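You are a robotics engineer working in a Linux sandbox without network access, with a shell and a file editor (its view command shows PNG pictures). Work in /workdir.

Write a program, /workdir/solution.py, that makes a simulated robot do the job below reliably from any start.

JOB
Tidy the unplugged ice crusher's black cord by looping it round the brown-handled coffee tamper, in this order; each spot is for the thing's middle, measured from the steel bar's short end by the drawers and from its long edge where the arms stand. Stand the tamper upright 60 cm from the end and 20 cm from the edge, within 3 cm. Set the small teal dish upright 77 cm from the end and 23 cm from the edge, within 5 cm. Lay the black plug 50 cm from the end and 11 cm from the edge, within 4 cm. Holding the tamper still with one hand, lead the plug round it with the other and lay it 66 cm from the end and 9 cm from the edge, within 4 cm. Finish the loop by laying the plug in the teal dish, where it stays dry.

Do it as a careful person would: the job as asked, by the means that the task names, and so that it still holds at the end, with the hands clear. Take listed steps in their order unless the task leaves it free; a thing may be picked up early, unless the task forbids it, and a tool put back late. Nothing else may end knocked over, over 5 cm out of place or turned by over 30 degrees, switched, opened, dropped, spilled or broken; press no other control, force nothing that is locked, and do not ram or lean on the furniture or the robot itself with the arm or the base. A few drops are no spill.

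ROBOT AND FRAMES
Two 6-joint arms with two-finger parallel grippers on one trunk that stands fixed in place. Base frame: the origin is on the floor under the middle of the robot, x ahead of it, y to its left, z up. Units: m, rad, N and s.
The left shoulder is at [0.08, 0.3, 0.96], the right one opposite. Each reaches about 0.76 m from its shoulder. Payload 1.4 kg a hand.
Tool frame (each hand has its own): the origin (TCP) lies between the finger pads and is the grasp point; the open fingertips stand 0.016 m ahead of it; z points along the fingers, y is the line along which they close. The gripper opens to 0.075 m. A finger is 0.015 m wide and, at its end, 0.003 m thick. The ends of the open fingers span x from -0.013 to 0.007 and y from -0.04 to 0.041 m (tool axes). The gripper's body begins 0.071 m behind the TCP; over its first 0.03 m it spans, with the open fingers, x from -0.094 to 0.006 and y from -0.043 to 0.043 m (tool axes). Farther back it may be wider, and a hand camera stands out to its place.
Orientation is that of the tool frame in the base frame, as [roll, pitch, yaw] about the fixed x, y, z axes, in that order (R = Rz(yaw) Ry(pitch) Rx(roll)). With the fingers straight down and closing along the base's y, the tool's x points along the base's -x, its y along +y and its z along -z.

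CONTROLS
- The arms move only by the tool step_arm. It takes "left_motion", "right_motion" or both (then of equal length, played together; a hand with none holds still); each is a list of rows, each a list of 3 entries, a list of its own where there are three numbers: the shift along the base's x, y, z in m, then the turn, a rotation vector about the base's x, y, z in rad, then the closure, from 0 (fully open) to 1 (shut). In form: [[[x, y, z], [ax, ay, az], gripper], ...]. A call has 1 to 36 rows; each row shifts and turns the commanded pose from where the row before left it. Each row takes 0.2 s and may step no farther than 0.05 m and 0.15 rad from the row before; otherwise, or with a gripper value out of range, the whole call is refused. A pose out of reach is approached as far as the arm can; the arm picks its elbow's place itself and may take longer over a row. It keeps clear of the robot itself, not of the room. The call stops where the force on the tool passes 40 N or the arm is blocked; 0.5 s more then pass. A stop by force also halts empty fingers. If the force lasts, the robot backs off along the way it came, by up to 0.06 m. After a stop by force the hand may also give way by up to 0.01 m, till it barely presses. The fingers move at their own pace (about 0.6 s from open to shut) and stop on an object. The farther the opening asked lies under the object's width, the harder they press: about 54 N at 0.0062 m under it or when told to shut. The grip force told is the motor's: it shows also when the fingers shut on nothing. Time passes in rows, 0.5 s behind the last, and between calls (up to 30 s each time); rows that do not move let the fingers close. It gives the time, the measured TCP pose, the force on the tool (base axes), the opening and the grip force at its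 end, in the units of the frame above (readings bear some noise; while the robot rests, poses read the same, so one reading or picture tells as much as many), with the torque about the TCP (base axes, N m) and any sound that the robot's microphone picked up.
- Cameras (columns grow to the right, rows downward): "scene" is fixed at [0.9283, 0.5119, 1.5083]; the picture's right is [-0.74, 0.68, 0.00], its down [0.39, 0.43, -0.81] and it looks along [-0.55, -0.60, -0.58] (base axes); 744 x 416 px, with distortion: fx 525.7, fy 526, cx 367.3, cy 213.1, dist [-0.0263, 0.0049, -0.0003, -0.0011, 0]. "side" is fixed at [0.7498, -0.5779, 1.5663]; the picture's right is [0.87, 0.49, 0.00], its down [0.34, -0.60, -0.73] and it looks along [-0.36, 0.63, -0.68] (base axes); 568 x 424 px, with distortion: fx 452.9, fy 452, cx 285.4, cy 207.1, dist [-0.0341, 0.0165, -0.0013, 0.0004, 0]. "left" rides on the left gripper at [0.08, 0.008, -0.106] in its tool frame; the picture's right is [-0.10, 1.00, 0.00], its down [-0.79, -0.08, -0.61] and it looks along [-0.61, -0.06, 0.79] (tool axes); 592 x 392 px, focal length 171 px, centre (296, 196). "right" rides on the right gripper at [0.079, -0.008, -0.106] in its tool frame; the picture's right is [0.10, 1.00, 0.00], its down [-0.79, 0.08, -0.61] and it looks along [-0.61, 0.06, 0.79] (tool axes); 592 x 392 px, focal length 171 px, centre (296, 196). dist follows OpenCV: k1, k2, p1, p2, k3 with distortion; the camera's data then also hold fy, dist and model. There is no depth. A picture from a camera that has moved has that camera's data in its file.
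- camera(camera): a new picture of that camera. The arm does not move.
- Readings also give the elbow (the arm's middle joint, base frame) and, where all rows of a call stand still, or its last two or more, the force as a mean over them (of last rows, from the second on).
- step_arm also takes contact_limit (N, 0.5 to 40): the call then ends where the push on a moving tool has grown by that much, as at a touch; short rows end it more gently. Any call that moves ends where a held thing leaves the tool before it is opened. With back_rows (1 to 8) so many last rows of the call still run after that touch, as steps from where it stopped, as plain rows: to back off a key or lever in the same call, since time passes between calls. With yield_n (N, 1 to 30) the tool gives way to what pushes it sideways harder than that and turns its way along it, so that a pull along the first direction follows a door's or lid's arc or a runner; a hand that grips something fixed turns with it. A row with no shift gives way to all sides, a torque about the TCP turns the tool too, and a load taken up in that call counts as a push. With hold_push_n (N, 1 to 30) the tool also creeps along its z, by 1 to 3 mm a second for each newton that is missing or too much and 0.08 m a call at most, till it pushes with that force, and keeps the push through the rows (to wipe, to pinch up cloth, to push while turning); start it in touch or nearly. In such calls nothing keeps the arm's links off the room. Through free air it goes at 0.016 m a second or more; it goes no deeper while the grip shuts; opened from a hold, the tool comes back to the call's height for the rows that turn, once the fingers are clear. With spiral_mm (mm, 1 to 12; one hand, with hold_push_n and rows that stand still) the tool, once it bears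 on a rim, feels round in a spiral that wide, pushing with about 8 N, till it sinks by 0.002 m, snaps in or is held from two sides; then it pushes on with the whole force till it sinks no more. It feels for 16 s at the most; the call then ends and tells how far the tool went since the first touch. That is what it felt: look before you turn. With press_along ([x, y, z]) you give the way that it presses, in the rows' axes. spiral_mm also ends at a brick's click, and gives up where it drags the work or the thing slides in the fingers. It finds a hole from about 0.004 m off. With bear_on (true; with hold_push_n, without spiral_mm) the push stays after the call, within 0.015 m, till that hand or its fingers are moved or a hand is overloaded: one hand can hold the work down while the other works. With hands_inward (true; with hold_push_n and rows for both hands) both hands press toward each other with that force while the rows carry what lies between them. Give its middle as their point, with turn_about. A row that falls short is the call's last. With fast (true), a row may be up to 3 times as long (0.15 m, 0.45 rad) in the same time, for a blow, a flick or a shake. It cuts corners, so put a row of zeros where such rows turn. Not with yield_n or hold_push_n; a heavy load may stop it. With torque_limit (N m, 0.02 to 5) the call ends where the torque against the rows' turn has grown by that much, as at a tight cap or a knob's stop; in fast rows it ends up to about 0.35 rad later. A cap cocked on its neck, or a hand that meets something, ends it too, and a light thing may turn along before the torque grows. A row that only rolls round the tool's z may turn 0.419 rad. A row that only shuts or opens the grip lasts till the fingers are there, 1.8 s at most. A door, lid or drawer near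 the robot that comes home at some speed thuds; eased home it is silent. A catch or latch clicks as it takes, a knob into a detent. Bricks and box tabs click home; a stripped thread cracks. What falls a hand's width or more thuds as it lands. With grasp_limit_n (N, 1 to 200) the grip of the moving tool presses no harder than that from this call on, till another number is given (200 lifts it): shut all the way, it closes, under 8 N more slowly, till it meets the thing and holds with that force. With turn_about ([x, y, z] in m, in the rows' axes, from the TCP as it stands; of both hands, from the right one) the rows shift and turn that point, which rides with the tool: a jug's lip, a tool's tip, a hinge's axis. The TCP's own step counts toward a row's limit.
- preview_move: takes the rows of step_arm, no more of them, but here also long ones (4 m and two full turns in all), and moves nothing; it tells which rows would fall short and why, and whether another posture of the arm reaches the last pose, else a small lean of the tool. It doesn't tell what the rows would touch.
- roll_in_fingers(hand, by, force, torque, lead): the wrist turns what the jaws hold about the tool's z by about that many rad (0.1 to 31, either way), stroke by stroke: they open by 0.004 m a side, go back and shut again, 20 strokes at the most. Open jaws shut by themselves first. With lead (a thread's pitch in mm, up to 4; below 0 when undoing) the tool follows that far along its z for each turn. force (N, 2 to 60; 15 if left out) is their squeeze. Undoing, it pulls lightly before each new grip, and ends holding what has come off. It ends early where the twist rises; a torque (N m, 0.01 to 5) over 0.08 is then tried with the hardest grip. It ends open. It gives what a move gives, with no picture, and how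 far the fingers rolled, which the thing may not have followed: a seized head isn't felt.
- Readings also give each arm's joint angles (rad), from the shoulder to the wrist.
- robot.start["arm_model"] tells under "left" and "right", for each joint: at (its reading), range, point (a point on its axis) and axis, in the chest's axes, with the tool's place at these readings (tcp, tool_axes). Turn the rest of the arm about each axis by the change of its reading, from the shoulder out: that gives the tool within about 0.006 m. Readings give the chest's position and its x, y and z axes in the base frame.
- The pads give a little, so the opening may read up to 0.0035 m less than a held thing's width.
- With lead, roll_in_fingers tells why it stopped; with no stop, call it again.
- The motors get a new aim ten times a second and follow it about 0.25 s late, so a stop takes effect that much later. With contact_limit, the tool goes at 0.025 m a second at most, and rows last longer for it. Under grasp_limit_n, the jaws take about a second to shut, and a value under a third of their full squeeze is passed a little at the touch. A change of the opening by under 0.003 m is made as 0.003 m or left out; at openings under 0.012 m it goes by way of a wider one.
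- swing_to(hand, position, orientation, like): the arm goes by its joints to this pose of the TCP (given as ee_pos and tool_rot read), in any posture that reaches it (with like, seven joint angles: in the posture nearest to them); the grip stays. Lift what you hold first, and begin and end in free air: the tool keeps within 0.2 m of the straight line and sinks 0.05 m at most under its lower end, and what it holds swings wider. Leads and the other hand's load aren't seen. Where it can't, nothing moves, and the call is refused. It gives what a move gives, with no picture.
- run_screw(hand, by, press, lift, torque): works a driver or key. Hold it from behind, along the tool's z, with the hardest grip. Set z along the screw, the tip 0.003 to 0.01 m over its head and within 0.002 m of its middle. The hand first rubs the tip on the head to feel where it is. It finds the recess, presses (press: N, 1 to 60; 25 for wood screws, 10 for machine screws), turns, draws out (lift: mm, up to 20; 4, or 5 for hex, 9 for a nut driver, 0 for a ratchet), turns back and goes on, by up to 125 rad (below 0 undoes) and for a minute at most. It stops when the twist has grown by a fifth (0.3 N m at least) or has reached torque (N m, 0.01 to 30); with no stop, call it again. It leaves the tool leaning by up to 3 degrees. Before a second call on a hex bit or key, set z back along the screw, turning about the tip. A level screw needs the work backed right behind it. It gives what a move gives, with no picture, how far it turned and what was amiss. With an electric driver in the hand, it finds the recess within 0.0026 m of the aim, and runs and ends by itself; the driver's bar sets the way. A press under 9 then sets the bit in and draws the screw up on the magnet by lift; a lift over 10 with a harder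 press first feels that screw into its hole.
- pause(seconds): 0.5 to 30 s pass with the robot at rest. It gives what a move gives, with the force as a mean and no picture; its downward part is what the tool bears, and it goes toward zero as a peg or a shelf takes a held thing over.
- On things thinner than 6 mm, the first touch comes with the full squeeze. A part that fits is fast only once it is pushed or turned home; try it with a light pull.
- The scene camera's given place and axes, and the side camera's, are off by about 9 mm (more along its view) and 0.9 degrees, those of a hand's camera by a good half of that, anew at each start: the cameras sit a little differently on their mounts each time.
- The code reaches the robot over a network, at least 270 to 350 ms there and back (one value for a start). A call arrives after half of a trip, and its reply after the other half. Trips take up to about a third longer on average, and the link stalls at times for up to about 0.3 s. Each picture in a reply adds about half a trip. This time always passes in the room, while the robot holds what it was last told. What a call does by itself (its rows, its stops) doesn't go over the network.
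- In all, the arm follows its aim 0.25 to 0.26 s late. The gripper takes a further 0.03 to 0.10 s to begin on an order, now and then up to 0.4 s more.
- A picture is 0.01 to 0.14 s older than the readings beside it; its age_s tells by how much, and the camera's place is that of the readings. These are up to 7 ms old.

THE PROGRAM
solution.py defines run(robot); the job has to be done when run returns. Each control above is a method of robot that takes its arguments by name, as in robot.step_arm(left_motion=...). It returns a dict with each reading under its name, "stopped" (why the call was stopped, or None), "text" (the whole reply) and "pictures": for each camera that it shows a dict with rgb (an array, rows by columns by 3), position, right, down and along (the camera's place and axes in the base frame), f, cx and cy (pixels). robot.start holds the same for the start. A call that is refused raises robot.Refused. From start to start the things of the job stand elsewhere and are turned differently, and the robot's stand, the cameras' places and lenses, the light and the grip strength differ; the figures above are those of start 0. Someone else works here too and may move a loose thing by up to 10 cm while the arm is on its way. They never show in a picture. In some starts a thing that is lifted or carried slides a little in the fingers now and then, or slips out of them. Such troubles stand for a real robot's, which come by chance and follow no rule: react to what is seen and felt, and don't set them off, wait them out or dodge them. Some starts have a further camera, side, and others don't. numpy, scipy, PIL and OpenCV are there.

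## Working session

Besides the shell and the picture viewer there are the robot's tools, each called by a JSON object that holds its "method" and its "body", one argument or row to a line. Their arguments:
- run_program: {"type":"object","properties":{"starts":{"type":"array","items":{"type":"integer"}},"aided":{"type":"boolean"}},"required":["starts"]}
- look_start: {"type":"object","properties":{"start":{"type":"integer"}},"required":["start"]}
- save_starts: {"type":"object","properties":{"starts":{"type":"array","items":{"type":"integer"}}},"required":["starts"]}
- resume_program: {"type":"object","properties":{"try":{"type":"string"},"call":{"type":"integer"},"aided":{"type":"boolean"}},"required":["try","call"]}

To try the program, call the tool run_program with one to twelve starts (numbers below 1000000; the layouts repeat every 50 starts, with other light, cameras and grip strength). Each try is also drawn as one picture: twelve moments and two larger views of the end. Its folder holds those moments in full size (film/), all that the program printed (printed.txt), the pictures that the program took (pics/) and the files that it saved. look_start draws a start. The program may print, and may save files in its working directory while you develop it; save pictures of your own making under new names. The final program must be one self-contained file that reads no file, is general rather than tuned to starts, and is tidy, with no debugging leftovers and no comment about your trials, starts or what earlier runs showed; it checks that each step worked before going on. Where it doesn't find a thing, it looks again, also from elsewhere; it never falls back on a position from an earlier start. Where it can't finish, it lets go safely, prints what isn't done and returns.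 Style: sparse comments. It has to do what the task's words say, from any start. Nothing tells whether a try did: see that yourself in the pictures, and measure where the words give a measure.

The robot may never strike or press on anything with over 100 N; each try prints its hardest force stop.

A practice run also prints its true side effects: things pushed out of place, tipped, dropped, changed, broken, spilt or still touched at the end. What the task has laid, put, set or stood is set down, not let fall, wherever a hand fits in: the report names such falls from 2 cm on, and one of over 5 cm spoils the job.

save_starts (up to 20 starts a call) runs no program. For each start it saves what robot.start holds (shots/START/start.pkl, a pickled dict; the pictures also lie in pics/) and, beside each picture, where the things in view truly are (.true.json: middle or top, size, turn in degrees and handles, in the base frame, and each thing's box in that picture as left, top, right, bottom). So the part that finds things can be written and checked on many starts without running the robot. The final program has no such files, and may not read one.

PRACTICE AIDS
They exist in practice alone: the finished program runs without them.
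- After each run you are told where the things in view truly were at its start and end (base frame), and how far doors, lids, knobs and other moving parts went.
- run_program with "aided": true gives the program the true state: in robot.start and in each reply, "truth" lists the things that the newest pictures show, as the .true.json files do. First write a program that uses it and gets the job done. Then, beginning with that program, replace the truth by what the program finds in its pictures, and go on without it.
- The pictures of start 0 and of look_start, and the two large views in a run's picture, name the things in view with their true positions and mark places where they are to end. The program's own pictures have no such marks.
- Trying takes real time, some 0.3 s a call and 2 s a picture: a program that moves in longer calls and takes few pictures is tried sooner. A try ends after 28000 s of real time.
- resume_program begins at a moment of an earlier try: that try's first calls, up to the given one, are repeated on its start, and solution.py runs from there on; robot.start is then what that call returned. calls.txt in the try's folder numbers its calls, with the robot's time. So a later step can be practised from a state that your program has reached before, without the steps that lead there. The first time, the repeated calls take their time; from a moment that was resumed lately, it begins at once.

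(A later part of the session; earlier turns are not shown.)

```bash
cd /workdir; cat dev/common.py dev/manh.py dev/sil.py dev/t3.py dev/fing.py dev/seq.py
```

```text
import pickle, json, glob, os, numpy as np, cv2
def load(i):
    d=f'/workdir/shots/{i}'
    s=pickle.load(open(d+'/start.pkl','rb'))
    T={}
    for f in glob.glob(d+'/pics/*.true.json'):
        for t in json.load(open(f))['things']: T[t['name']]=t
    return s,T
def proj(p,P):
    P=np.atleast_2d(P)-p['position']
    x=P@p['right'];y=P@p['down'];z=P@p['along']
    x=x/z;y=y/z
    if 'dist' in p:
        k1,k2,p1,p2,k3=p['dist'];r=x*x+y*y;g=1+k1*r+k2*r*r+k3*r**3
        x,y=x*g+2*p1*x*y+p2*(r+2*x*x),y*g+p1*(r+2*y*y)+2*p2*x*y
    return np.stack([p['cx']+p['f']*x,p['cy']+p.get('fy',p['f'])*y],1)
def tile(ims,n):
    h=max(i.shape[0] for i in ims);w=max(i.shape[1] for i in ims)
    r=(len(ims)+n-1)//n
    o=np.zeros((r*h,n*w,3),np.uint8)
    for k,i in enumerate(ims):
        if i.ndim==2:i=np.dstack([i]*3)
        o[k//n*h:k//n*h+i.shape[0],k%n*w:k%n*w+i.shape[1]]=i
    return o
def save(n,im): cv2.imwrite(n,im[...,::-1])
def ortho(p,x0,x1,y0,y1,res,z=0.9):
    xs=np.arange(x1,x0,-res);ys=np.arange(y1,y0,-res)
    X,Y=np.meshgrid(xs,ys,indexing='ij')
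    P=np.stack([X.ravel(),Y.ravel(),np.full(X.size,z)],1)
    u=proj(p,P).astype(np.float32)
    u[(P-p['position'])@p['along']<0.01]=-1
    return cv2.remap(p['rgb'],u[:,0].reshape(X.shape),u[:,1].reshape(X.shape),cv2.INTER_LINEAR)
def views(run,cams=('left','right')):
    out=[]
    for d in sorted(glob.glob(f'/workdir/runs/{run}'+('' if 'start' in run else '*'))):
        L=pickle.load(open(d+'/log.pkl','rb')); T={}
        for e in L:
            for t in e[1].get('truth') or []: T.setdefault(t['name'],t)
        for k,e in enumerate(L):
            r=e[1]
            T=dict(T)
            for t in r.get('truth') or []: T[t['name']]=t
            for c,p in r['pictures'].items():
                if c in cams: out.append(dict(run=os.path.basename(d),k=k,tag=e[0],cam=c,pic=p,T=T,last=e[2]))
    return out
PROF={'coffee tamper':[(0,.0275),(.010,.0275),(.012,.012),(.03,.010),(.065,.0165),(.075,.0165),(.088,.011)],
 'olive dish':[(0,.028),(.037,.045)],'copper jigger':[(0,.019),(.032,.008),(.086,.023)]}
def draw(p,T,sc=1,im=None,EX=.36,EY=1.14):
    if im is None: im=cv2.resize(p['rgb'],None,fx=sc,fy=sc,interpolation=cv2.INTER_CUBIC)
    def line(P,col):
        ok=(P-p['position'])@p['along']>.02
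        if ok.sum()<2: return
        u=(proj(p,P[ok])+.5)*sc-.5
        cv2.polylines(im,[np.round(np.clip(u,-5000,5000)*16).astype(np.int32)],False,col,1,cv2.LINE_AA,4)
    a=np.linspace(0,2*np.pi,40)
    for n,pr in PROF.items():
        if n in T:
            c=T[n]['centre']
            for z,r in (pr[0],pr[-1]): line(np.stack([c[0]+r*np.cos(a),c[1]+r*np.sin(a),0*a+z+.9],1),(0,255,0))
    c=np.array(T['steel bar top']['top']);t=np.linspace(0,1,50)[:,None]
    line(c+[-EX,-EY,0]+t*[0,2,0],(0,255,255));line(c+[-EX,-EY,0]+t*[2*EX,0,0],(0,255,255));line(c+[EX,-EY,0]+t*[0,2,0],(0,255,255))
    if 'ice crusher plug' in T:
        q=np.array(T['ice crusher plug']['centre']);line(q+(t-.5)*[0,0,.043],(255,0,255))
    return im
import sys; sys.path.insert(0,'/workdir/dev')
from common import *
from lib1 import *
import time
def hand_mask(shape):
    m=np.zeros(shape[:2],np.uint8)
    cv2.fillPoly(m,[np.array([(255,168),(150,268),(150,300),(215,392),(385,392),(448,300),(448,268),(340,168),(325,250),(270,250)])],1)
    return m>0
def rays(p,uv):
    K=np.array([[p['f'],0,p['cx']],[0,p.get('fy',p['f']),p['cy']],[0,0,1]])
    n=cv2.undistortPoints(np.asarray(uv,float).reshape(-1,1,2),K,np.array(p.get('dist',np.zeros(5)),float)).reshape(-1,2)
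    return unit(n[:,:1]*p['right']+n[:,1:]*p['down']+p['along'])
def segments(p,hand):
    g=cv2.cvtColor(p['rgb'],cv2.COLOR_RGB2GRAY).astype(np.float32)
    g=(255*((g+4)/259)**.6).astype(np.uint8)
    s=cv2.createLineSegmentDetector().detect(g)[0].reshape(-1,2,2)
    L=np.linalg.norm(s[:,0]-s[:,1],axis=1)
    ok=L>10
    if hand:
        m=hand_mask(g.shape); mid=s.mean(1).astype(int)
        ok&=~m[np.clip(mid[:,1],0,g.shape[0]-1),np.clip(mid[:,0],0,g.shape[1]-1)]
    return s[ok],L[ok]
def level(p,hand,sig=np.radians(3.5),dbg=False):
    s,L=segments(p,hand)
    a,b=rays(p,s[:,0]),rays(p,s[:,1])
    n=unit(np.cross(a,b)); mid=unit(a+b)
    lever=np.sqrt(np.maximum(1-mid**2,.02))
    w=np.minimum(L,80)
    tol=np.maximum(.35/L,.004)[:,None]*lever+.002
    g=np.linspace(-2.6,2.6,15)*sig
    G=np.stack(np.meshgrid(g,g,g),-1).reshape(-1,3)
    def score(G,extra):
        N=np.einsum('gij,nj->gni',rv(G),n)
        e=(N**2/(tol**2+extra**2)).min(-1)
        return (np.exp(-.5*e)@w)-8*(G**2).sum(1)/sig**2
    sc=score(G,.25*sig)
    best=None
    for d in G[np.argsort(-sc)[:6]]:
        for extra in np.geomspace(.3*sig,.001,10):
            N=n@rv(d).T; t2=tol**2+extra**2
            k=(N**2/t2).argmin(1); i=np.arange(len(n))
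            r=N[i,k]; J=np.cross(N,np.eye(3)[k]); W=1/t2[i,k]/(1+r**2/t2[i,k]/2)**2
            H=J.T@(J*W[:,None])+np.eye(3)/sig**2
            d=d-np.linalg.solve(H,J.T@(W*r)+d/sig**2)
        v=score(d[None],.002)[0]
        if best is None or v>best[0]: best=(v,d,np.sqrt(np.diag(np.linalg.inv(H))),k,r**2/t2[i,k]<4)
    q=dict(p);R=rv(best[1])
    for k in('right','down','along'): q[k]=R@p[k]
    q['d']=best[1];q['sd']=best[2]
    if dbg: q['seg']=(s,best[3],best[4])
    return q
if __name__=='__main__':
    V=views('006_start')
    for v in V:
        t=time.time();q=level(v['pic'],True,dbg=True);v['q']=q
        R=Rot.from_euler('xyz',v['last'][v['cam']+'_tool_rot']).as_matrix()
        if v['cam']=='right' and '12' not in v['run']: print(v['run'],v['k'],v['cam'],np.degrees(q['d']).round(1),'tool',np.degrees(q['d']@R).round(1),np.degrees(q['sd']).round(2),len(q['seg'][0]),q['seg'][2].sum(),round(time.time()-t,2))
    V=[v for v in V if v['run']=='006_start7']
    ims=[]
    for v in [V[i] for i in(2,3,4,5,9,13)]:
        im=draw(v['q'],v['T'],1.25)
        for s,k,ok in zip(*v['q']['seg']):
            if ok: cv2.line(im,tuple((s[0]*1.25).astype(int)),tuple((s[1]*1.25).astype(int)),[(255,0,0),(255,255,0),(80,80,255)][k],1)
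        ims.append(im[::-1,::-1][60:])
    save('/workdir/view/m.png',tile(ims,2))
import sys; sys.path.insert(0,'/workdir/dev')
from prof import *
from scipy import ndimage as ndi, optimize
TOP=.9
def lathe(prof):
    a=np.linspace(0,2*np.pi,32,endpoint=False)
    rings=[np.c_[r*np.cos(a),r*np.sin(a),np.full(32,z)] for z,r in prof]
    return [np.vstack(p) for p in zip(rings,rings[1:])]
SH={'coffee tamper':lathe([(0,.0275),(.014,.0275),(.014,.013),(.038,.011),(.068,.018),(.088,.011)]),
'olive dish':lathe([(0,.028),(.037,.045)]),'copper jigger':lathe([(0,.02),(.033,.011),(.086,.023)])}
def outline(p,parts,n=80):
    U=[proj(p,P) for P in parts]; lo=np.vstack(U).min(0); s=200/np.ptp(np.vstack(U),axis=0).max()
    m=np.zeros((210,210),np.uint8)
    for u in U: cv2.fillConvexPoly(m,cv2.convexHull(np.round(((u-lo)*s+4)*16).astype(np.int32)),1,8,4)
    c=max(cv2.findContours(m,cv2.RETR_EXTERNAL,cv2.CHAIN_APPROX_NONE)[0],key=len)[:,0].astype(float)
    c=ndi.gaussian_filter1d(c,2,axis=0,mode='wrap');t=np.roll(c,-2,0)-np.roll(c,2,0)
    i=np.linspace(0,len(c),n,endpoint=False).astype(int)
    return (c[i]-4)/s+lo,np.arctan2(t[i,1],t[i,0])+np.pi/2
def edges(p,tau=.03):
    L=np.log(cv2.GaussianBlur(p['rgb'].astype(np.float32),(0,0),.8)+20)
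    gx=cv2.Sobel(L,cv2.CV_32F,1,0)/8;gy=cv2.Sobel(L,cv2.CV_32F,0,1)/8
    xx,yy,xy=(gx*gx).mean(2),(gy*gy).mean(2),(gx*gy).mean(2)
    nrm=cv2.dilate(xx+yy,np.ones((5,5)))+tau**2
    return np.dstack([(xx-yy)/nrm,2*xy/nrm])
def samp(E,u):
    return cv2.remap(E,u[None,:,0].astype(np.float32),u[None,:,1].astype(np.float32),cv2.INTER_LINEAR)[0]
HM=hand_mask((392,592))
def truecam(v):
    q=v['q'];E=edges(q);E[HM]=0
    items=[]
    for n in SH:
        c=np.array(v['T'][n]['centre'])*[1,1,0]+[0,0,TOP]
        if (c-q['position'])@q['along']<.05: continue
        u,a=outline(q,[P+c for P in SH[n]])
        ok=(u[:,0]>0)&(u[:,0]<591)&(u[:,1]>0)&(u[:,1]<391)
        if ok.mean()<.8 or HM[u[ok,1].astype(int),u[ok,0].astype(int)].mean()>.3: continue
        r=rays(q,u); mid=c+[0,0,.03]-q['position']
        P=q['position']+r*(mid@mid/(r@mid))[:,None]
        items.append((P,np.c_[np.cos(2*a),np.sin(2*a)]))
    if len(items)<2: return None
    P=np.vstack([i[0] for i in items]);C=np.vstack([i[1] for i in items])
    def f(d,E): return -(samp(E,proj(q,P-d))*C).sum(1).mean()
    Eb=cv2.GaussianBlur(E,(0,0),1.5)
    g=np.arange(-.015,.016,.003);G=np.stack(np.meshgrid(g,g,g),-1).reshape(-1,3)
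    d=G[np.argmin([f(d,Eb) for d in G])]
    for EE in(Eb,E):
        r=optimize.minimize(f,d,args=(EE,),method='Nelder-Mead',options=dict(initial_simplex=d+np.vstack([np.zeros(3),np.eye(3)*.002]),xatol=1e-4));d=r.x
    return d,-r.fun,len(items)
def edgepos(q,T):
    E=edges(q);E[HM]=0;c=np.array(T['steel bar top']['top']);out=[]
    for ax in(0,1):
        offs=np.arange(-.03,.03,.001);sc=[]
        for o in offs:
            t=np.linspace(0,1,100)[:,None]
            P=c+[-.36+o,-1.14,0]+t*[0,1.2,0] if ax==0 else c+[-.36,-1.14+o,0]+t*[.7,0,0]
            P=P[(P-q['position'])@q['along']>.03]
            if len(P)<5: sc.append(0);continue
            u=proj(q,P);d=u[-1]-u[0];n=unit(np.array([-d[1],d[0]]))
            L=np.log(cv2.cvtColor(q['rgb'],cv2.COLOR_RGB2GRAY).astype(np.float32)+20);L[HM]=np.nan
            ok=(u[:,0]>3)&(u[:,0]<588)&(u[:,1]>3)&(u[:,1]<388)
            sc.append(abs(np.nanmean(samp(L,u[ok]+n)-samp(L,u[ok]-n))) if ok.sum()>20 else 0)
        sc=np.nan_to_num(sc);out.append(round(offs[np.argmax(sc)]*1000) if max(sc)>.1 else None)
    return out
if __name__=='__main__':
    V=views('006_start')
    for run in sorted({v['run'] for v in V}):
      for h in('left','right'):
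        for v in V:
            if v['run']!=run or v['cam']!=h or v['k']==0: continue
            v['q']=fix(v);r=truecam(v)
            if r and r[1]>.35:
                R=Rot.from_euler('xyz',v['last'][h+'_tool_rot']).as_matrix()
                v['q']['position']=v['q']['position']+r[0]
                print(run[4:],h[0],v['k'],'d',(r[0]*1000).round().astype(int),'tool',(r[0]@R*1000).round().astype(int),round(r[1],2),r[2],'rot',np.degrees(v['q']['d']@R).round(1),edgepos(v['q'],v['T']))
import sys; sys.path.insert(0,'/workdir/dev'); sys.path.insert(0,'/workdir')
import os; os.chdir('/tmp')
from common import *
import solution as S
from solution import *
class Fake:
    def __init__(s,st): s.start=st
for i in range(0,50):
    st,T=load(i); st=dict(st); st['truth']=list(T.values()); st['text']=''
    if not all(n in T for n in NAMES.values()): continue
    S._TRUTH.clear(); j=Job(Fake(st)); w=j.world
    for a in (j.left,j.right): a.read=a.outward(.27,10 if a is j.left else -10,1.1,28)
    w.things['tamper'].at=w.spot(TAMPER_SPOT)
    th=w.things['dish'];g=dish_grasps(th);f=j.plan.feasible(j.left,th,g)
    t=time.time();p=j.plan.transfer(j.left,th,g,w.spot(DISH_SPOT),lambda sp:.1*sp**2,(.015,.015))
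    print(i,round(w.lip,2),th.at[:2],len(g.p),len(f.p),None if p is None else (round(p[0],2),round(np.degrees(p[2])),round(np.degrees(np.arccos(-p[1][1][0,2,2])))),round(time.time()-t,2))
import sys; sys.path.insert(0,'/workdir/dev')
from sil import *
V=views('006_start')
ims=[]
for run in sorted({v['run'] for v in V}):
  for h in('left','right'):
    W=[v for v in V if v['run']==run and v['cam']==h and v['k']>0]
    im=np.mean([v['pic']['rgb']**.5 for v in W],0);im=np.clip(im*19,0,255).astype(np.uint8)
    v=W[0];p=v['pic'];R=Rot.from_euler('xyz',v['last'][h+'_tool_rot']).as_matrix();P=np.array(v['last'][h+'_ee_pos'])
    print(run,h,((p['position']-P)@R).round(4),(p['right']@R).round(3),(p['along']@R).round(3))
    sc=2.2;im=cv2.resize(im,None,fx=sc,fy=sc,interpolation=cv2.INTER_CUBIC)
    for X in[(0,0,0),(0,.0375,.016),(0,-.0375,.016),(.007,.0375,-.06),(.007,-.0375,-.06)]:
        u=(proj(p,P+R@X)[0]+.5)*sc-.5;cv2.circle(im,tuple(np.round(u).astype(int)),2,(0,255,0),-1)
    ims.append(im[int(150*sc):int(330*sc),int(140*sc):int(460*sc)])
save('/workdir/view/m.png',tile(ims,2))
import sys,re; sys.path.insert(0,'/workdir/dev')
from common import *
# seq.py CAMS N TAGREGEX RUN...
cams=sys.argv[1].split(',');n=int(sys.argv[2]);pat=sys.argv[3];ims=[];W=1500//n;H=int(W*.8)
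for run in sys.argv[4:]:
  V=views(run,cams)
  for k,v in enumerate(V):
    if not re.fullmatch(pat,v['tag']) or (k+1<len(V) and V[k+1]['tag']==v['tag']): continue
    T=v['T'];c=np.array(T['steel bar top']['top'])+[-.375,-1.143,0]
    u=proj(v['pic'],c+[.13,.55,.03])[0];d=np.linalg.norm(v['pic']['position']-c-[.2,.62,0]);h=int(.27*v['pic']['f']/d)
    im=cv2.getRectSubPix(v['pic']['rgb'],(2*h,int(1.6*h)),tuple(u));im=cv2.resize(im,(W,H),interpolation=cv2.INTER_CUBIC)
    im=(255*(im/255.)**.75).astype(np.uint8)
    cv2.putText(im,f"{v['run'].split('start')[1]} {v['tag'][:22]}",(5,14),0,.45,(255,255,0),1);ims.append(im)
  ims+=[ims[-1]*0]*(-len(ims)%n)
save('/workdir/view/m.png',tile(ims,n))
```

```bash
cd /workdir; cat dev/rod.py dev/r17.py dev/r14.py; cat dev/thtab.py | head -c 2500; ls runs; ls runs/019_start1 runs/019_start1/*| head -50
```

```text
import numpy as np, pickle, cv2
from scipy.spatial.transform import Rotation as Rot
SH=pickle.load(open('/workdir/dev/shapes.pkl','rb'))
Z=np.array([0,0,1.])
I3=np.eye(3);EPS=np.zeros((3,9));EPS[2,1]=EPS[0,5]=EPS[1,6]=-1;EPS[2,3]=EPS[0,7]=EPS[1,2]=1
def rv(v):
    v=np.asarray(v,float);a=np.sqrt((v*v).sum(-1))[...,None,None]+1e-12;S=(v@EPS).reshape(v.shape+(3,))/a;return I3+np.sin(a)*S+(1-np.cos(a))*(S@S)
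def lg(R):
    F=R.reshape(R.shape[:-2]+(9,));v=F@EPS.T*.5;n=np.sqrt((v*v).sum(-1))+1e-12;return v*(np.arctan2(n,(F[...,0]+F[...,4]+F[...,8]-1)/2)/n)[...,None]
def skew(v): return (v@EPS).reshape(v.shape+(3,))
def unit(v): return v/np.maximum(np.sqrt((v*v).sum(-1))[...,None],1e-12)
PP=np.array([(a*.014,b*.016,c*.008) for a in(-1,1) for b in(-1,1) for c in(-1,1)]+[(a*.0095,-.003,-.029) for a in(-1,1)]+[(0,0,0)])
PR=np.r_[np.full(8,.004),.002,.002,.001]
def polydist(q,P):
    a,b=P[:-1],P[1:];t=np.clip(((q[:,None]-a)*(b-a)).sum(-1)/((b-a)**2).sum(-1),0,1)
    v=q[:,None]-a-t[...,None]*(b-a);d=np.linalg.norm(v,axis=-1);k=d.argmin(1);i=np.arange(len(q))
    return d[i,k],unit(v[i,k])
TAMP=np.array([(.0235,-.01),(.0235,.010),(.009,.010),(.007,.038),(.014,.068),(.007,.084),(0,.084)])
HELD=np.array([(.0235,-.01),(.0235,.010),(.009,.010),(.007,.038),(.016,.06),(.03,.10),(.06,.2)])
POST=np.array([(.005,-.03),(.005,.03),(.007,.06),(.02,.10),(.05,.2)])
DISH=np.array([(0,.003),(.026,.003),(.042,.034)])
class Rod:
    # forces in plug weights
    def __init__(s,i,EI=.033,w=.4,mu=.55,ky=9.,gj=.8,kt=None,hard=.07,L=None):
        o=SH[i];X=o['X'];s.gj=gj;s.hard=hard;s.ty=(kt or ky)*o['L']/(len(X)-1);s.A=X[0];s.N=len(X)-1;e=o['e'];lat=unit(np.cross(e,Z));s.R0=np.c_[lat,e,np.cross(lat,e)]
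        s.t=np.vstack([np.diff(X,axis=0),-.031*e]);s.D=np.tile(I3,(s.N+1,1,1));s.k=np.full(s.N+1,EI/(o['L']/s.N));s.mu=mu
        s.seg=np.r_[np.arange(s.N),np.arange(s.N),np.full(len(PP),s.N)]
        s.loc=np.vstack([s.t[:-1],s.t[:-1]/2,s.t[-1]+PP@s.R0.T]);s.r=np.r_[np.full(2*s.N,.0035),PR]
        s.w=np.r_[np.zeros(s.N),np.full(s.N,w/s.N),np.zeros(len(PP)-1),1.]
        s.mask=(np.arange(s.N+1)[None]<s.seg[:,None]);s.grip=None;s.tamper=None;s.dish=None;s.held=False;s.pin=None
        s.ZZ=np.tile(Z,(len(s.r),1));s.visc=np.r_[np.full(2*s.N,.02),np.full(len(PP),.5)];s.slide={};s.kg=2500;s.P=s.points(s.D)[0];s.F={};s.Q=s.D.copy();s.qy=ky*o['L']/s.N
    def points(s,D):
        v=np.einsum('nij,nj->ni',D,s.t);X=np.vstack([s.A,s.A+np.cumsum(v,0)]);l=np.einsum('nij,nj->ni',D[s.seg],s.loc)
        return X[s.seg]+l,v,l
    @property
    def X(s): return np.vstack([s.A,s.P[:s.N]])
    @property
    def plug(s): return s.P[-1].copy(),s.D[-1]@s.R0
    def contacts(s,P):
        out=[('top',np.arange(len(P)),P[:,2]-s.r,s.ZZ)]
        i=np.nonzero(P[:,0]>.325)[0]
        if len(i):
            Pi=P[i];q=np.c_[Pi[:,0]-.329,.495-Pi[:,1],Pi[:,1]-.685];o=np.maximum(q*[-1,1,1],0)
            d=np.linalg.norm(o,axis=1);n=unit(np.c_[-o[:,0],o[:,2]-o[:,1],0*d]);ins=d==0;n[ins]=[-1,0,0];d[ins]=-q[ins,0]
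            out.append(('box',i,d-s.r[i],n))
        for name,c,prof,r in(('tamper',s.tamper,POST if s.held=='post' else HELD if s.held else TAMP,.004),('dish',s.dish,DISH,.003)):
            if c is None: continue
            h=P[:,:2]-c;rr=np.linalg.norm(h,axis=1);i=np.nonzero(rr<np.where(P[:,2]>.07,.07,.035 if name=='tamper' else .052))[0]
            if not len(i): continue
            d,n=polydist(np.c_[rr[i],P[i,2]],prof)
            if name=='tamper':
                ins=rr[i]<np.interp(P[i,2],prof[:,1]+1e-7*np.arange(len(prof)),prof[:,0],right=0);d=np.where(ins,-d,d);n=np.where(ins[:,None],-n,n)
            out.append((name,i,d-r-s.r[i],np.c_[unit(h[i])*n[:,:1],n[:,1]]))
        res=[]
        for name,i,d,n in out:
            k=d<0
            if k.any(): res.append((name,i[k],d[k],n[k]))
        return res
    def joint(s):
        Dp=np.concatenate([I3[None],s.D[:-1]]);q=lg(s.D@(Dp@s.Q).transpose(0,2,1));t=unit(np.einsum('nij,nj->ni',s.D,s.t))
        back=s.hard*np.einsum('nij,nj->ni',Dp,lg(s.Q)) if s.hard else 0
        e=q-back;tw=(e*t).sum(1,keepdims=True)*t;be=e-tw
        a=np.sqrt((tw**2).sum(1)/s.ty**2+(be**2).sum(1)/s.qy**2)[:,None];ex=e*np.maximum(1-1/np.maximum(a,1e-9),0)/(1+s.hard)
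        Kj=s.k[:,None,None]*(I3+(s.gj-1)*t[:,:,None]*t[:,None])
        return np.einsum('nij,nj->ni',Kj,q-ex),ex,Kj
    def step(s,its=4,lim=.0025):
        X=s.X;t=np.full(s.N,.5)
        if s.tamper is not None:
            d=np.diff(X[:,:2],axis=0);u=((s.tamper-X[:-1,:2])*d).sum(1)/(d*d).sum(1);near=np.linalg.norm(X[:-1,:2]+d/2-s.tamper,axis=1)<.045;t[near]=np.clip(u,0,1)[near]
        s.loc[s.N:2*s.N]=s.t[:-1]*t[:,None];s.P=s.points(s.D)[0]
        P0=s.P.copy();KC=1500.;n3=3*(s.N+1)
        for it in range(its):
            P,v,l=s.points(s.D)
            J=-skew(v)[None]*s.mask[:,:,None,None];J[np.arange(len(P)),s.seg]=-skew(l);J=J.transpose(0,2,1,3).reshape(len(P),3,n3)
            f=-s.w[:,None]*Z;K=np.zeros((len(P),3,3));s.F={}
            visc=s.visc;K+=visc[:,None,None]*I3;f=f-visc[:,None]*(P-P0)
            for name,i,d,n in s.contacts(P):
                kc=np.where(i<2*s.N,KC*(.5 if name=="top" else 10),KC);Nf=-kc*d;nn=n[:,:,None]*n[:,None];Tn=I3-nn;u=np.einsum('nij,nj->ni',Tn,P[i]-P0[i])
                kt=(0 if name=="tamper" else s.mu)*Nf/np.maximum(np.linalg.norm(u,axis=1),1e-5);g=Nf[:,None]*n-kt[:,None]*u
                f[i]+=g;K[i]+=kc[:,None,None]*nn+kt[:,None,None]*Tn;s.F[name]=-g.sum(0)
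            if s.pin is not None: i,p=s.pin[:2];f[i]+=300*(p-P[i]);K[i]+=300*I3
            if s.grip is not None: f[-1]+=s.kg*(s.grip[0]-P[-1]);K[-1]+=s.kg*I3
            g=np.einsum('nij,ni->j',J,f);H=J.reshape(-1,n3).T@(K@J).reshape(-1,n3)
            m,_,Kj=s.joint();g+=(np.vstack([m[1:],np.zeros(3)])-m).ravel()
            B=np.zeros((s.N+1,3,s.N+1,3));ii=np.arange(s.N+1);B[ii,:,ii]=Kj+np.concatenate([Kj[1:],np.zeros((1,3,3))])+I3*s.k[0]*.004;B[ii[1:],:,ii[:-1]]=B[ii[:-1],:,ii[1:]]=-Kj[1:];H+=B.reshape(n3,n3)
            if s.grip is not None: g[-3:]+=15*lg(s.grip[1]@(s.D[-1]@s.R0).T);H[-3:,-3:]+=15*I3
            if s.pin is not None: j=s.seg[s.pin[0]];g[3*j:3*j+3]+=2*lg(s.pin[2]@s.D[j].T);H[3*j:3*j+3,3*j:3*j+3]+=2*I3
            d=np.linalg.solve(H,g);mv=np.linalg.norm(J@d,axis=1).max();d*=min(1,lim/max(mv,1e-9))
            s.D=rv(d.reshape(-1,3))@s.D
        _,ex,_=s.joint();Dp=np.concatenate([I3[None],s.D[:-1]]);s.Q=Dp.transpose(0,2,1)@rv(ex)@Dp@s.Q
        for name,mu in s.slide.items():
            f=s.F.get(name)
            if f is not None:
                a=np.linalg.norm(f[:2]);ex=a-mu+.5*f[2]
                if ex>0: setattr(s,name,getattr(s,name)+f[:2]/a*min(.001,ex*.0005))
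        s.P=s.points(s.D)[0];return np.linalg.norm(s.P-P0,axis=1).max()
    def settle(s,n=250):
        q=0
        for i in range(n):
            q=q+1 if s.step(3)<4e-5 else 0
            if q>4: break
    def energy(s):
        Dp=np.concatenate([I3[None],s.D[:-1]]);return (s.k*(lg(s.D@(Dp@s.Q).transpose(0,2,1))**2).sum(1)).sum()/2
    def move(s,p,turn=(0,0,0),bow=0,R=None,n=None):
        p0,R0=s.plug if s.grip is None else s.grip;p=np.array(p,float);turn=np.array(turn,float) if R is None else lg(R@R0.T)
        n=n or int(max(np.linalg.norm(p-p0)/.003,np.linalg.norm(turn)/.04,2));side=np.cross(Z,unit((p-p0)*[1,1,0]));s.maxF=0
        for t in np.linspace(0,1,n+1)[1:]:
            s.grip=(p0+t*(p-p0)+bow*4*t*(1-t)*side,rv(turn*t)@R0);s.step()
            s.maxF=max(s.maxF,np.linalg.norm(s.F.get('tamper',np.zeros(3))[:2]))
    def rest_height(s,R): return (PR-(PP@R.T)[:,2]).max()
    def lay(s,xy,turn=(0,0,0),lift=.012,bow=0,floor=0,release=True):
        p,R=s.plug;R1=rv(turn)@R;h=s.rest_height(R1)+floor
        s.move(p+lift*Z);s.move(np.r_[xy,max(h+lift-floor,p[2]+lift)],turn,bow);f=s.maxF;s.move(np.r_[xy,h]);s.maxF=max(f,s.maxF);s.settle(20)
        if release: s.grip=None;s.settle()
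    def tell(s):
        p,R=s.plug;return f"{(p*1000).round().astype(int)} th {np.degrees(np.arctan2(R[1,1],R[0,1])):.0f} up {R[2].round(1)} top {s.X[:,2].max():.3f} Ft {np.linalg.norm(s.F.get('tamper',np.zeros(3))[:2]):.2f}"
    def draw(s,txt='',res=.0025):
        im=np.full((150,220,3),235,np.uint8);f=lambda p:np.round(np.stack([(.85-p[...,1])/res,(.36-p[...,0])/res],-1)*16).astype(np.int32)
        cv2.rectangle(im,tuple(f(np.array([.325,.495]))//16),tuple(f(np.array([.4,.685]))//16),(150,150,150),-1);cv2.line(im,(0,138),(220,138),(0,0,0),1)
        for c,r,col in((s.tamper,.0275,(150,80,0)),(s.dish,.045,(0,150,150)),((.095,.293),.023,(255,120,0))):
            if c is not None: cv2.circle(im,tuple(f(np.array(c))),int(r/res*16),col,1,16,4)
        X=s.X
        for a,b in zip(X,X[1:]): h=min(1,a[2]/.12);cv2.line(im,tuple(f(a)),tuple(f(b)),(int(255*h),0,int(500*h*(1-h))),2,16,4)
        p,R=s.plug;cv2.fillConvexPoly(im,cv2.convexHull(f(p+1.25*PP[:8]@R.T)),(0,0,0) if R[2,2]>.7 else (0,170,0) if R[2,2]<-.7 else (220,200,0),16,4)
        cv2.putText(im,txt,(2,148),0,.38,(0,0,200),1);return im
from r14 import *
HD=pickle.load(open('handed.pkl','rb'))
hd=lambda a:A([np.cos(d2r(a)),np.sin(d2r(a))])
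def vee(i,seq,th1,E,slack=.02,s3=(.12,.485),s4=(.075,.68)):
    rho=seq[0][0];end=A(seq[0][1:]);QQ=[]
    s=Run.__new__(Run);s.__dict__=copy.deepcopy(HD[i]);r=s.r;L=SH[i]['L'];rp=s.pose[4:].copy();t=np.clip(-45,s.pose[3]-100,s.pose[3]+100)
    s.to(*s.pose[:2],.05,*s.pose[3:]);p0=AN+(L-.012-.02*(1-np.cos(d2r(t+15))))*hd(165)-.031*hd(t);s.to(*p0,.05,t,*rp)
    r.tamper=A([.165,.65]);r.held='post';t1=np.clip(th1,t-30,t+30)
    for u in np.linspace(0,1,9):
        p=p0+u*(end-p0);th=t+u*(t1-t);e=p+.031*hd(th)-AN;d=np.linalg.norm(e);Le=L-.01-u*slack-.02*(1-np.cos(d2r(th+15+u*60)))
        az=np.degrees(np.arctan2(e[1],e[0])+np.arccos(np.clip((rho**2+d*d-(Le-rho)**2)/(2*rho*d),-1,1)));s.to(*p,.05,th,*rp,tamper=AN+rho*hd(az))
    QQ.append(r.tamper.round(2))
    for rho,*p in seq[1:]:
        p=A(p);e=p+.031*hd(th)-AN;d=np.linalg.norm(e)
        az=np.degrees(np.arctan2(e[1],e[0])+np.arccos(np.clip((rho**2+d*d-(Le-rho)**2)/(2*rho*d),-1,1)));q=AN+rho*hd(az);c=AN+e/2
        s.to(*s.pose,tamper=r.tamper*.6+.4*c);s.to(*p,*s.pose[2:],tamper=q*.6+.4*c);s.to(*s.pose,tamper=q);QQ.append(q.round(2))
    s.shot();s.to(*s.pose,tamper=r.tamper*.7+.3*A([.2,.6]));r.tamper=None
    if i==0: print(*QQ)
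    def go(ws,z=0,lift=.012):
        rp=s.pose[4:].copy();h=s.r.rest_height(frame(*s.pose[3:]));s.to(*s.pose[:2],h+lift,*s.pose[3:])
        for w in ws: s.to(w[0],w[1],h+lift,w[2],*rp)
        s.to(*s.pose[:2],h+z,*s.pose[3:]);s.free();return s.pose[:2].copy()
    e=go([(*E,s.pose[3])]);clear=np.linalg.norm(r.X[:,:2]-[.2,.6],axis=1).min();s.shot(f'c{clear*100:.0f}');r.tamper=A([.2,.6]);r.held=False;r.slide={'tamper':8.}
    near=lambda w:np.clip(w,s.pose[3]-40,s.pose[3]+40)
    e3=go([(*s3,near(-55))])-(.11,.5);s.shot(f"{(e3*100).round().astype(int)}");t3=s.pose[3];r.held=True;r.slide={};t=near(-70)
    e4=go([(.085,.58,t),(*s4,t)])-(.09,.66);s.shot(f"{(e4*100).round().astype(int)}");t0=r.tamper.copy()
    r.dish=A([.22,.78]);r.held=False;r.slide={'tamper':8.};t=near(-70);e5=go([(.15,.75,t),(.22,.78,t)],.008,.045)-r.dish;t5=np.linalg.norm(r.tamper-t0);F=np.linalg.norm(r.F.get('dish',np.zeros(3))[:2])
    s.shot(f"e{np.linalg.norm(e5)*100:.0f} t{t5*100:.0f} F{F:.1f}");return np.r_[e-E,clear,e3,e4,np.linalg.norm(e5),t5,F/100],s.ims
E=(.08,.585)
S1=[(.155,.06,.63),(.25,.11,.605)];S2=S1+[(.2,.11,.605)];S3=[(.185,.06,.63),(.14,.06,.63),(.26,.11,.605),(.2,.11,.605)];S4=[(.155,.06,.63),(.2,.11,.605),(.26,.11,.605)]
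C=[(S,-70,E,k) for S in(S1,S2,S3,S4) for k in(.02,.035)]
def f(a): return vee(a[0],*C[a[1]])
if __name__=='__main__':
    I=[0,1,3,5,8,10,12,13,16,17,19,21,24,30,31,43];np.set_printoptions(precision=1,suppress=True,linewidth=200);ims=[]
    print('E(2) clear S3(2) S4(2) e5 t5 Fdish')
    with Pool(2) as p:
      for c in range(len(C)):
        out=p.map(f,[(i,c) for i in I]);R=np.array([o[0] for o in out])*100;print(C[c],'\n mean',R.mean(0),'\n sd  ',R.std(0),'worst3,4',np.sort(np.hypot(R[:,3],R[:,4]))[-3:],np.sort(np.hypot(R[:,5],R[:,6]))[-3:],flush=True);ims+=out[14][1]
    save('/workdir/view/m.png',tile(ims,5)[::,::])
from r10 import *
def wind(s):
    X=s.r.X;p,R=s.r.plug;Y=np.vstack([X[::1,:2],p[:2]]);P=[Y[0]]
    for y in Y:
        if np.linalg.norm(y-P[-1])>.015: P.append(y)
    d=np.diff(P,axis=0);a=np.degrees(np.unwrap(np.r_[np.pi,np.arctan2(d[:,1],d[:,0])])[-1]-np.pi);return a+(s.pose[3]-a+180)%360-180
def lay2(s,ws):
    s.to(*s.pose[:2],.055,*s.pose[3:]);rp=s.pose[4:].copy()
    for w in ws: s.to(w[0],w[1],.055,w[2],*rp)
    s.shot('held') if 0 else 0
    s.to(*s.pose[:2],s.r.rest_height(frame(*s.pose[3:])),*s.pose[3:]);s.free();s.pose[3]=wind(s)
def hand(i,H=(.06,.75),dT=110,U=-.07):
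    s=Run(i);log=[];s.shot()
    if i==42: s.pose[3]+=360
    for n in range(4):
        t=s.pose[3]
        if t<100 and n: break
        if t>110: lay2(s,([(.14,.40,t-.4*dT)] if t>200 and n==0 else [])+[(.02,.46,t-.8*dT),(U,.5,t-dT),(-.02,.66,t-dT),(*H,t-dT)])
        else: e=max(t-80,-20) if t>-20 else max(t,-40);lay2(s,[(.05,.58,(t+e)/2),(*H,e)])
        log.append(s.pose.copy());s.shot(f"r{s.pose[4]:.0f} u{s.pose[0]*100:.0f}")
    return s,log
def f(a):
    s,log=hand(a[0],**a[1]);ims=s.ims;s.ims=[];return np.r_[s.pose,len(log),min(l[0] for l in log)],ims,s
if __name__=='__main__':
    I=list(SH);np.set_printoptions(precision=3,suppress=True,linewidth=200);ims=[]
    for k in({},dict(U=-.1,dT=140)):
      with Pool(2) as p: out=p.map(f,[(i,k) for i in I])
      R=np.array([o[0] for o in out]);q=lambda v:np.percentile(v,[0,10,50,90,100])
      print(' u',q(R[:,0]),'v',q(R[:,1]),'th',q(R[:,3]).round(),'rolled',[(I[k],int(R[k,4])) for k in np.nonzero(abs(R[:,4])>45)[0]],'lays',R[:,6].mean().round(1),'umin',q(R[:,7])[:2],[I[k] for k in np.nonzero(R[:,7]<.03)[0]],flush=True)
      ims.append([(out[I.index(i)][1]+[out[0][1][0]*0]*5)[:4] for i in(3,4,5,27,46,30,1)])
      if not k: pickle.dump({i:o[2].__dict__ for i,o in zip(I,out)},open('handed.pkl','wb'))
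    save('/workdir/view/m.png',tile([im for a,b in zip(*ims) for im in a+b[1:]],7))
THTAB={0: (0.594, -0.268, 63.0, 0.415), 1: (0.471, -0.355, 216.0, 0.429), 3: (0.616, -0.18, 324.0, 0.413), 4: (0.698, -0.321, 312.0, 0.407), 5: (0.652, -0.191, 279.0, 0.415), 6: (0.543, -0.351, 208.0, 0.429), 7: (0.6, -0.27, 34.0, 0.413), 8: (0.61, -0.111, 134.0, 0.437), 9: (0.515, -0.277, 90.0, 0.416), 10: (0.675, -0.264, 158.0, 0.425), 11: (0.549, -0.175, 13.0, 0.394), 12: (0.659, -0.305, -6.0, 0.403), 13: (0.578, -0.263, 45.0, 0.407), 14: (0.598, -0.339, 156.0, 0.422), 15: (0.494, -0.329, -56.0, 0.412), 16: (0.634, -0.315, 24.0, 0.423), 17: (0.561, -0.307, -101.0, 0.412), 18: (0.632, -0.307, 131.0, 0.425), 19: (0.515, -0.242, 160.0, 0.418), 20: (0.642, -0.34, 224.0, 0.429), 21: (0.654, -0.349, -68.0, 0.4), 22: (0.616, -0.217, 103.0, 0.424), 23: (0.527, -0.298, 125.0, 0.423), 24: (0.582, -0.169, 211.0, 0.423), 25: (0.564, -0.316, 157.0, 0.427), 26: (0.543, -0.213, 65.0, 0.407), 27: (0.663, -0.346, 316.0, 0.402), 28: (0.665, -0.306, -78.0, 0.393), 29: (0.6, -0.316, 32.0, 0.421), 30: (0.546, -0.218, 237.0, 0.427), 31: (0.688, -0.127, 179.0, 0.431), 32: (0.635, -0.26, 174.0, 0.42), 33: (0.529, -0.307, 138.0, 0.416), 34: (0.504, -0.317, 49.0, 0.416), 35: (0.557, -0.306, 54.0, 0.406), 36: (0.691, -0.306, 135.0, 0.427), 37: (0.534, -0.363, 18.0, 0.415), 38: (0.56, -0.137, 32.0, 0.399), 39: (0.526, -0.353, 94.0, 0.422), 40: (0.472, -0.33, 49.0, 0.414), 41: (0.562, -0.31, 99.0, 0.413), 42: (0.51, -0.287, -15.0, 0.403), 43: (0.56, -0.258, -122.0, 0.42), 44: (0.674, -0.237, 184.0, 0.416), 45: (0.776, -0.278, 73.0, 0.423), 46: (0.617, -0.135, 343.0, 0.407), 47: (0.633, -0.216, 196.0, 0.409), 48: (0.525, -0.343, -77.0, 0.416), 49: (0.434, -0.289, 151.0, 0.412)}
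002_start1
005_start0
006_start12
006_start3
006_start7
007_start9
008_start9
009_start0
009_start9
010_start0
011_start9
012_start9
013_start9
014_start13
014_start31
014_start9
015_start13
016_start0
016_start13
017_start0
017_start13
018_start0
018_start13
019_start1
019_start12
019_start17
019_start3
019_start31
019_start5
runs/019_start1/calls.txt
runs/019_start1/film.png
runs/019_start1/log.pkl
runs/019_start1/notes.txt
runs/019_start1/printed.txt
runs/019_start1/solution.py

runs/019_start1:
calls.txt
film
film.png
log.pkl
notes.txt
pics
printed.txt
solution.py

runs/019_start1/film:
00_0s.png
01_14s.png
02_26s.png
03_42s.png
04_64s.png
05_72s.png
06_86s.png
07_102s.png
08_116s.png
09_138s.png
10_162s.png
11_185s.png

runs/019_start1/pics:
000_left.json
000_left.png
000_right.json
000_right.png
000_scene.json
000_scene.png
000_side.json
000_side.png
006_left.json
006_left.png
007_right.json
007_right.png
008_scene.json
008_scene.png
010_left.json
010_left.png
014_left.json
014_left.png
```

View /workdir/runs/019_start12/film.png

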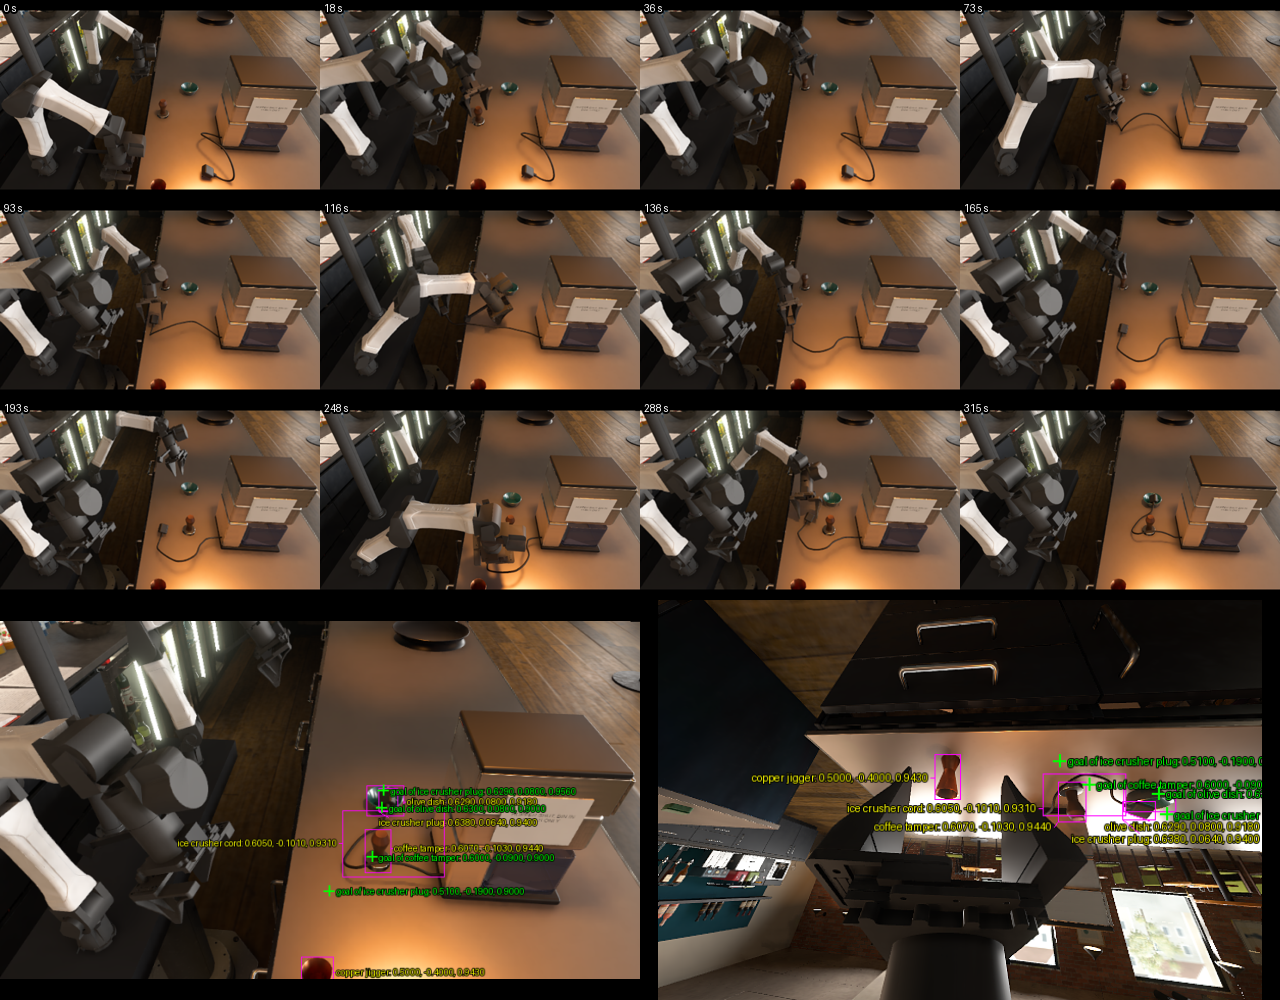

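```bash
cd /workdir; export OMP_NUM_THREADS=1; python3 dev/seq.py scene 6 'start|hand.|taut|touch|iron|e|S3|S4|end' 019_start12 019_start31; cat runs/019_start12/printed.txt runs/019_start31/printed.txt
```

```text
start plug [254 388  19] th -7 tilt 31 tamper [ 85 682] dish [213 865]
moved far tamper
hand0 plug [ 45 628  20] th -78 tilt 43 tamper [ 81 895] dish [213 865]
fell short
e plug [ 89 577  20] th -84 tilt 44 tamper [ 81 895] dish [213 865]
tamper plug [ 89 577  20] th -84 tilt 44 tamper [202 590] dish [213 865]
S3 plug [114 485  19] th -78 tilt 31 tamper [202 590] dish [223 778]
S4 plug [114 648  20] th -102 tilt 44 tamper [202 590] dish [223 778]
last plug [233 757  40] th -106 tilt 46 tamper [202 590] dish [224 773]
start plug [283 516  21] th 179 tilt 26 tamper [128 658] dish [108 906]
hand0 plug [ 84 467  20] th 96 tilt 20 tamper [236 797] dish [108 906]
hand1 plug [ 34 661  20] th 6 tilt 20 tamper [236 797] dish [108 906]
e plug [ 70 591  20] th -77 tilt 24 tamper [236 797] dish [108 906]
tamper plug [ 70 591  20] th -77 tilt 24 tamper [202 597] dish [108 906]
S3 plug [ -1 543   2] th -49 tilt 0 tamper [202 597] dish [223 783]
S4 plug [  3 626   2] th -57 tilt 0 tamper [202 597] dish [223 783]
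last plug [200 798  24] th -116 tilt 61 tamper [202 597] dish [207 792]
```

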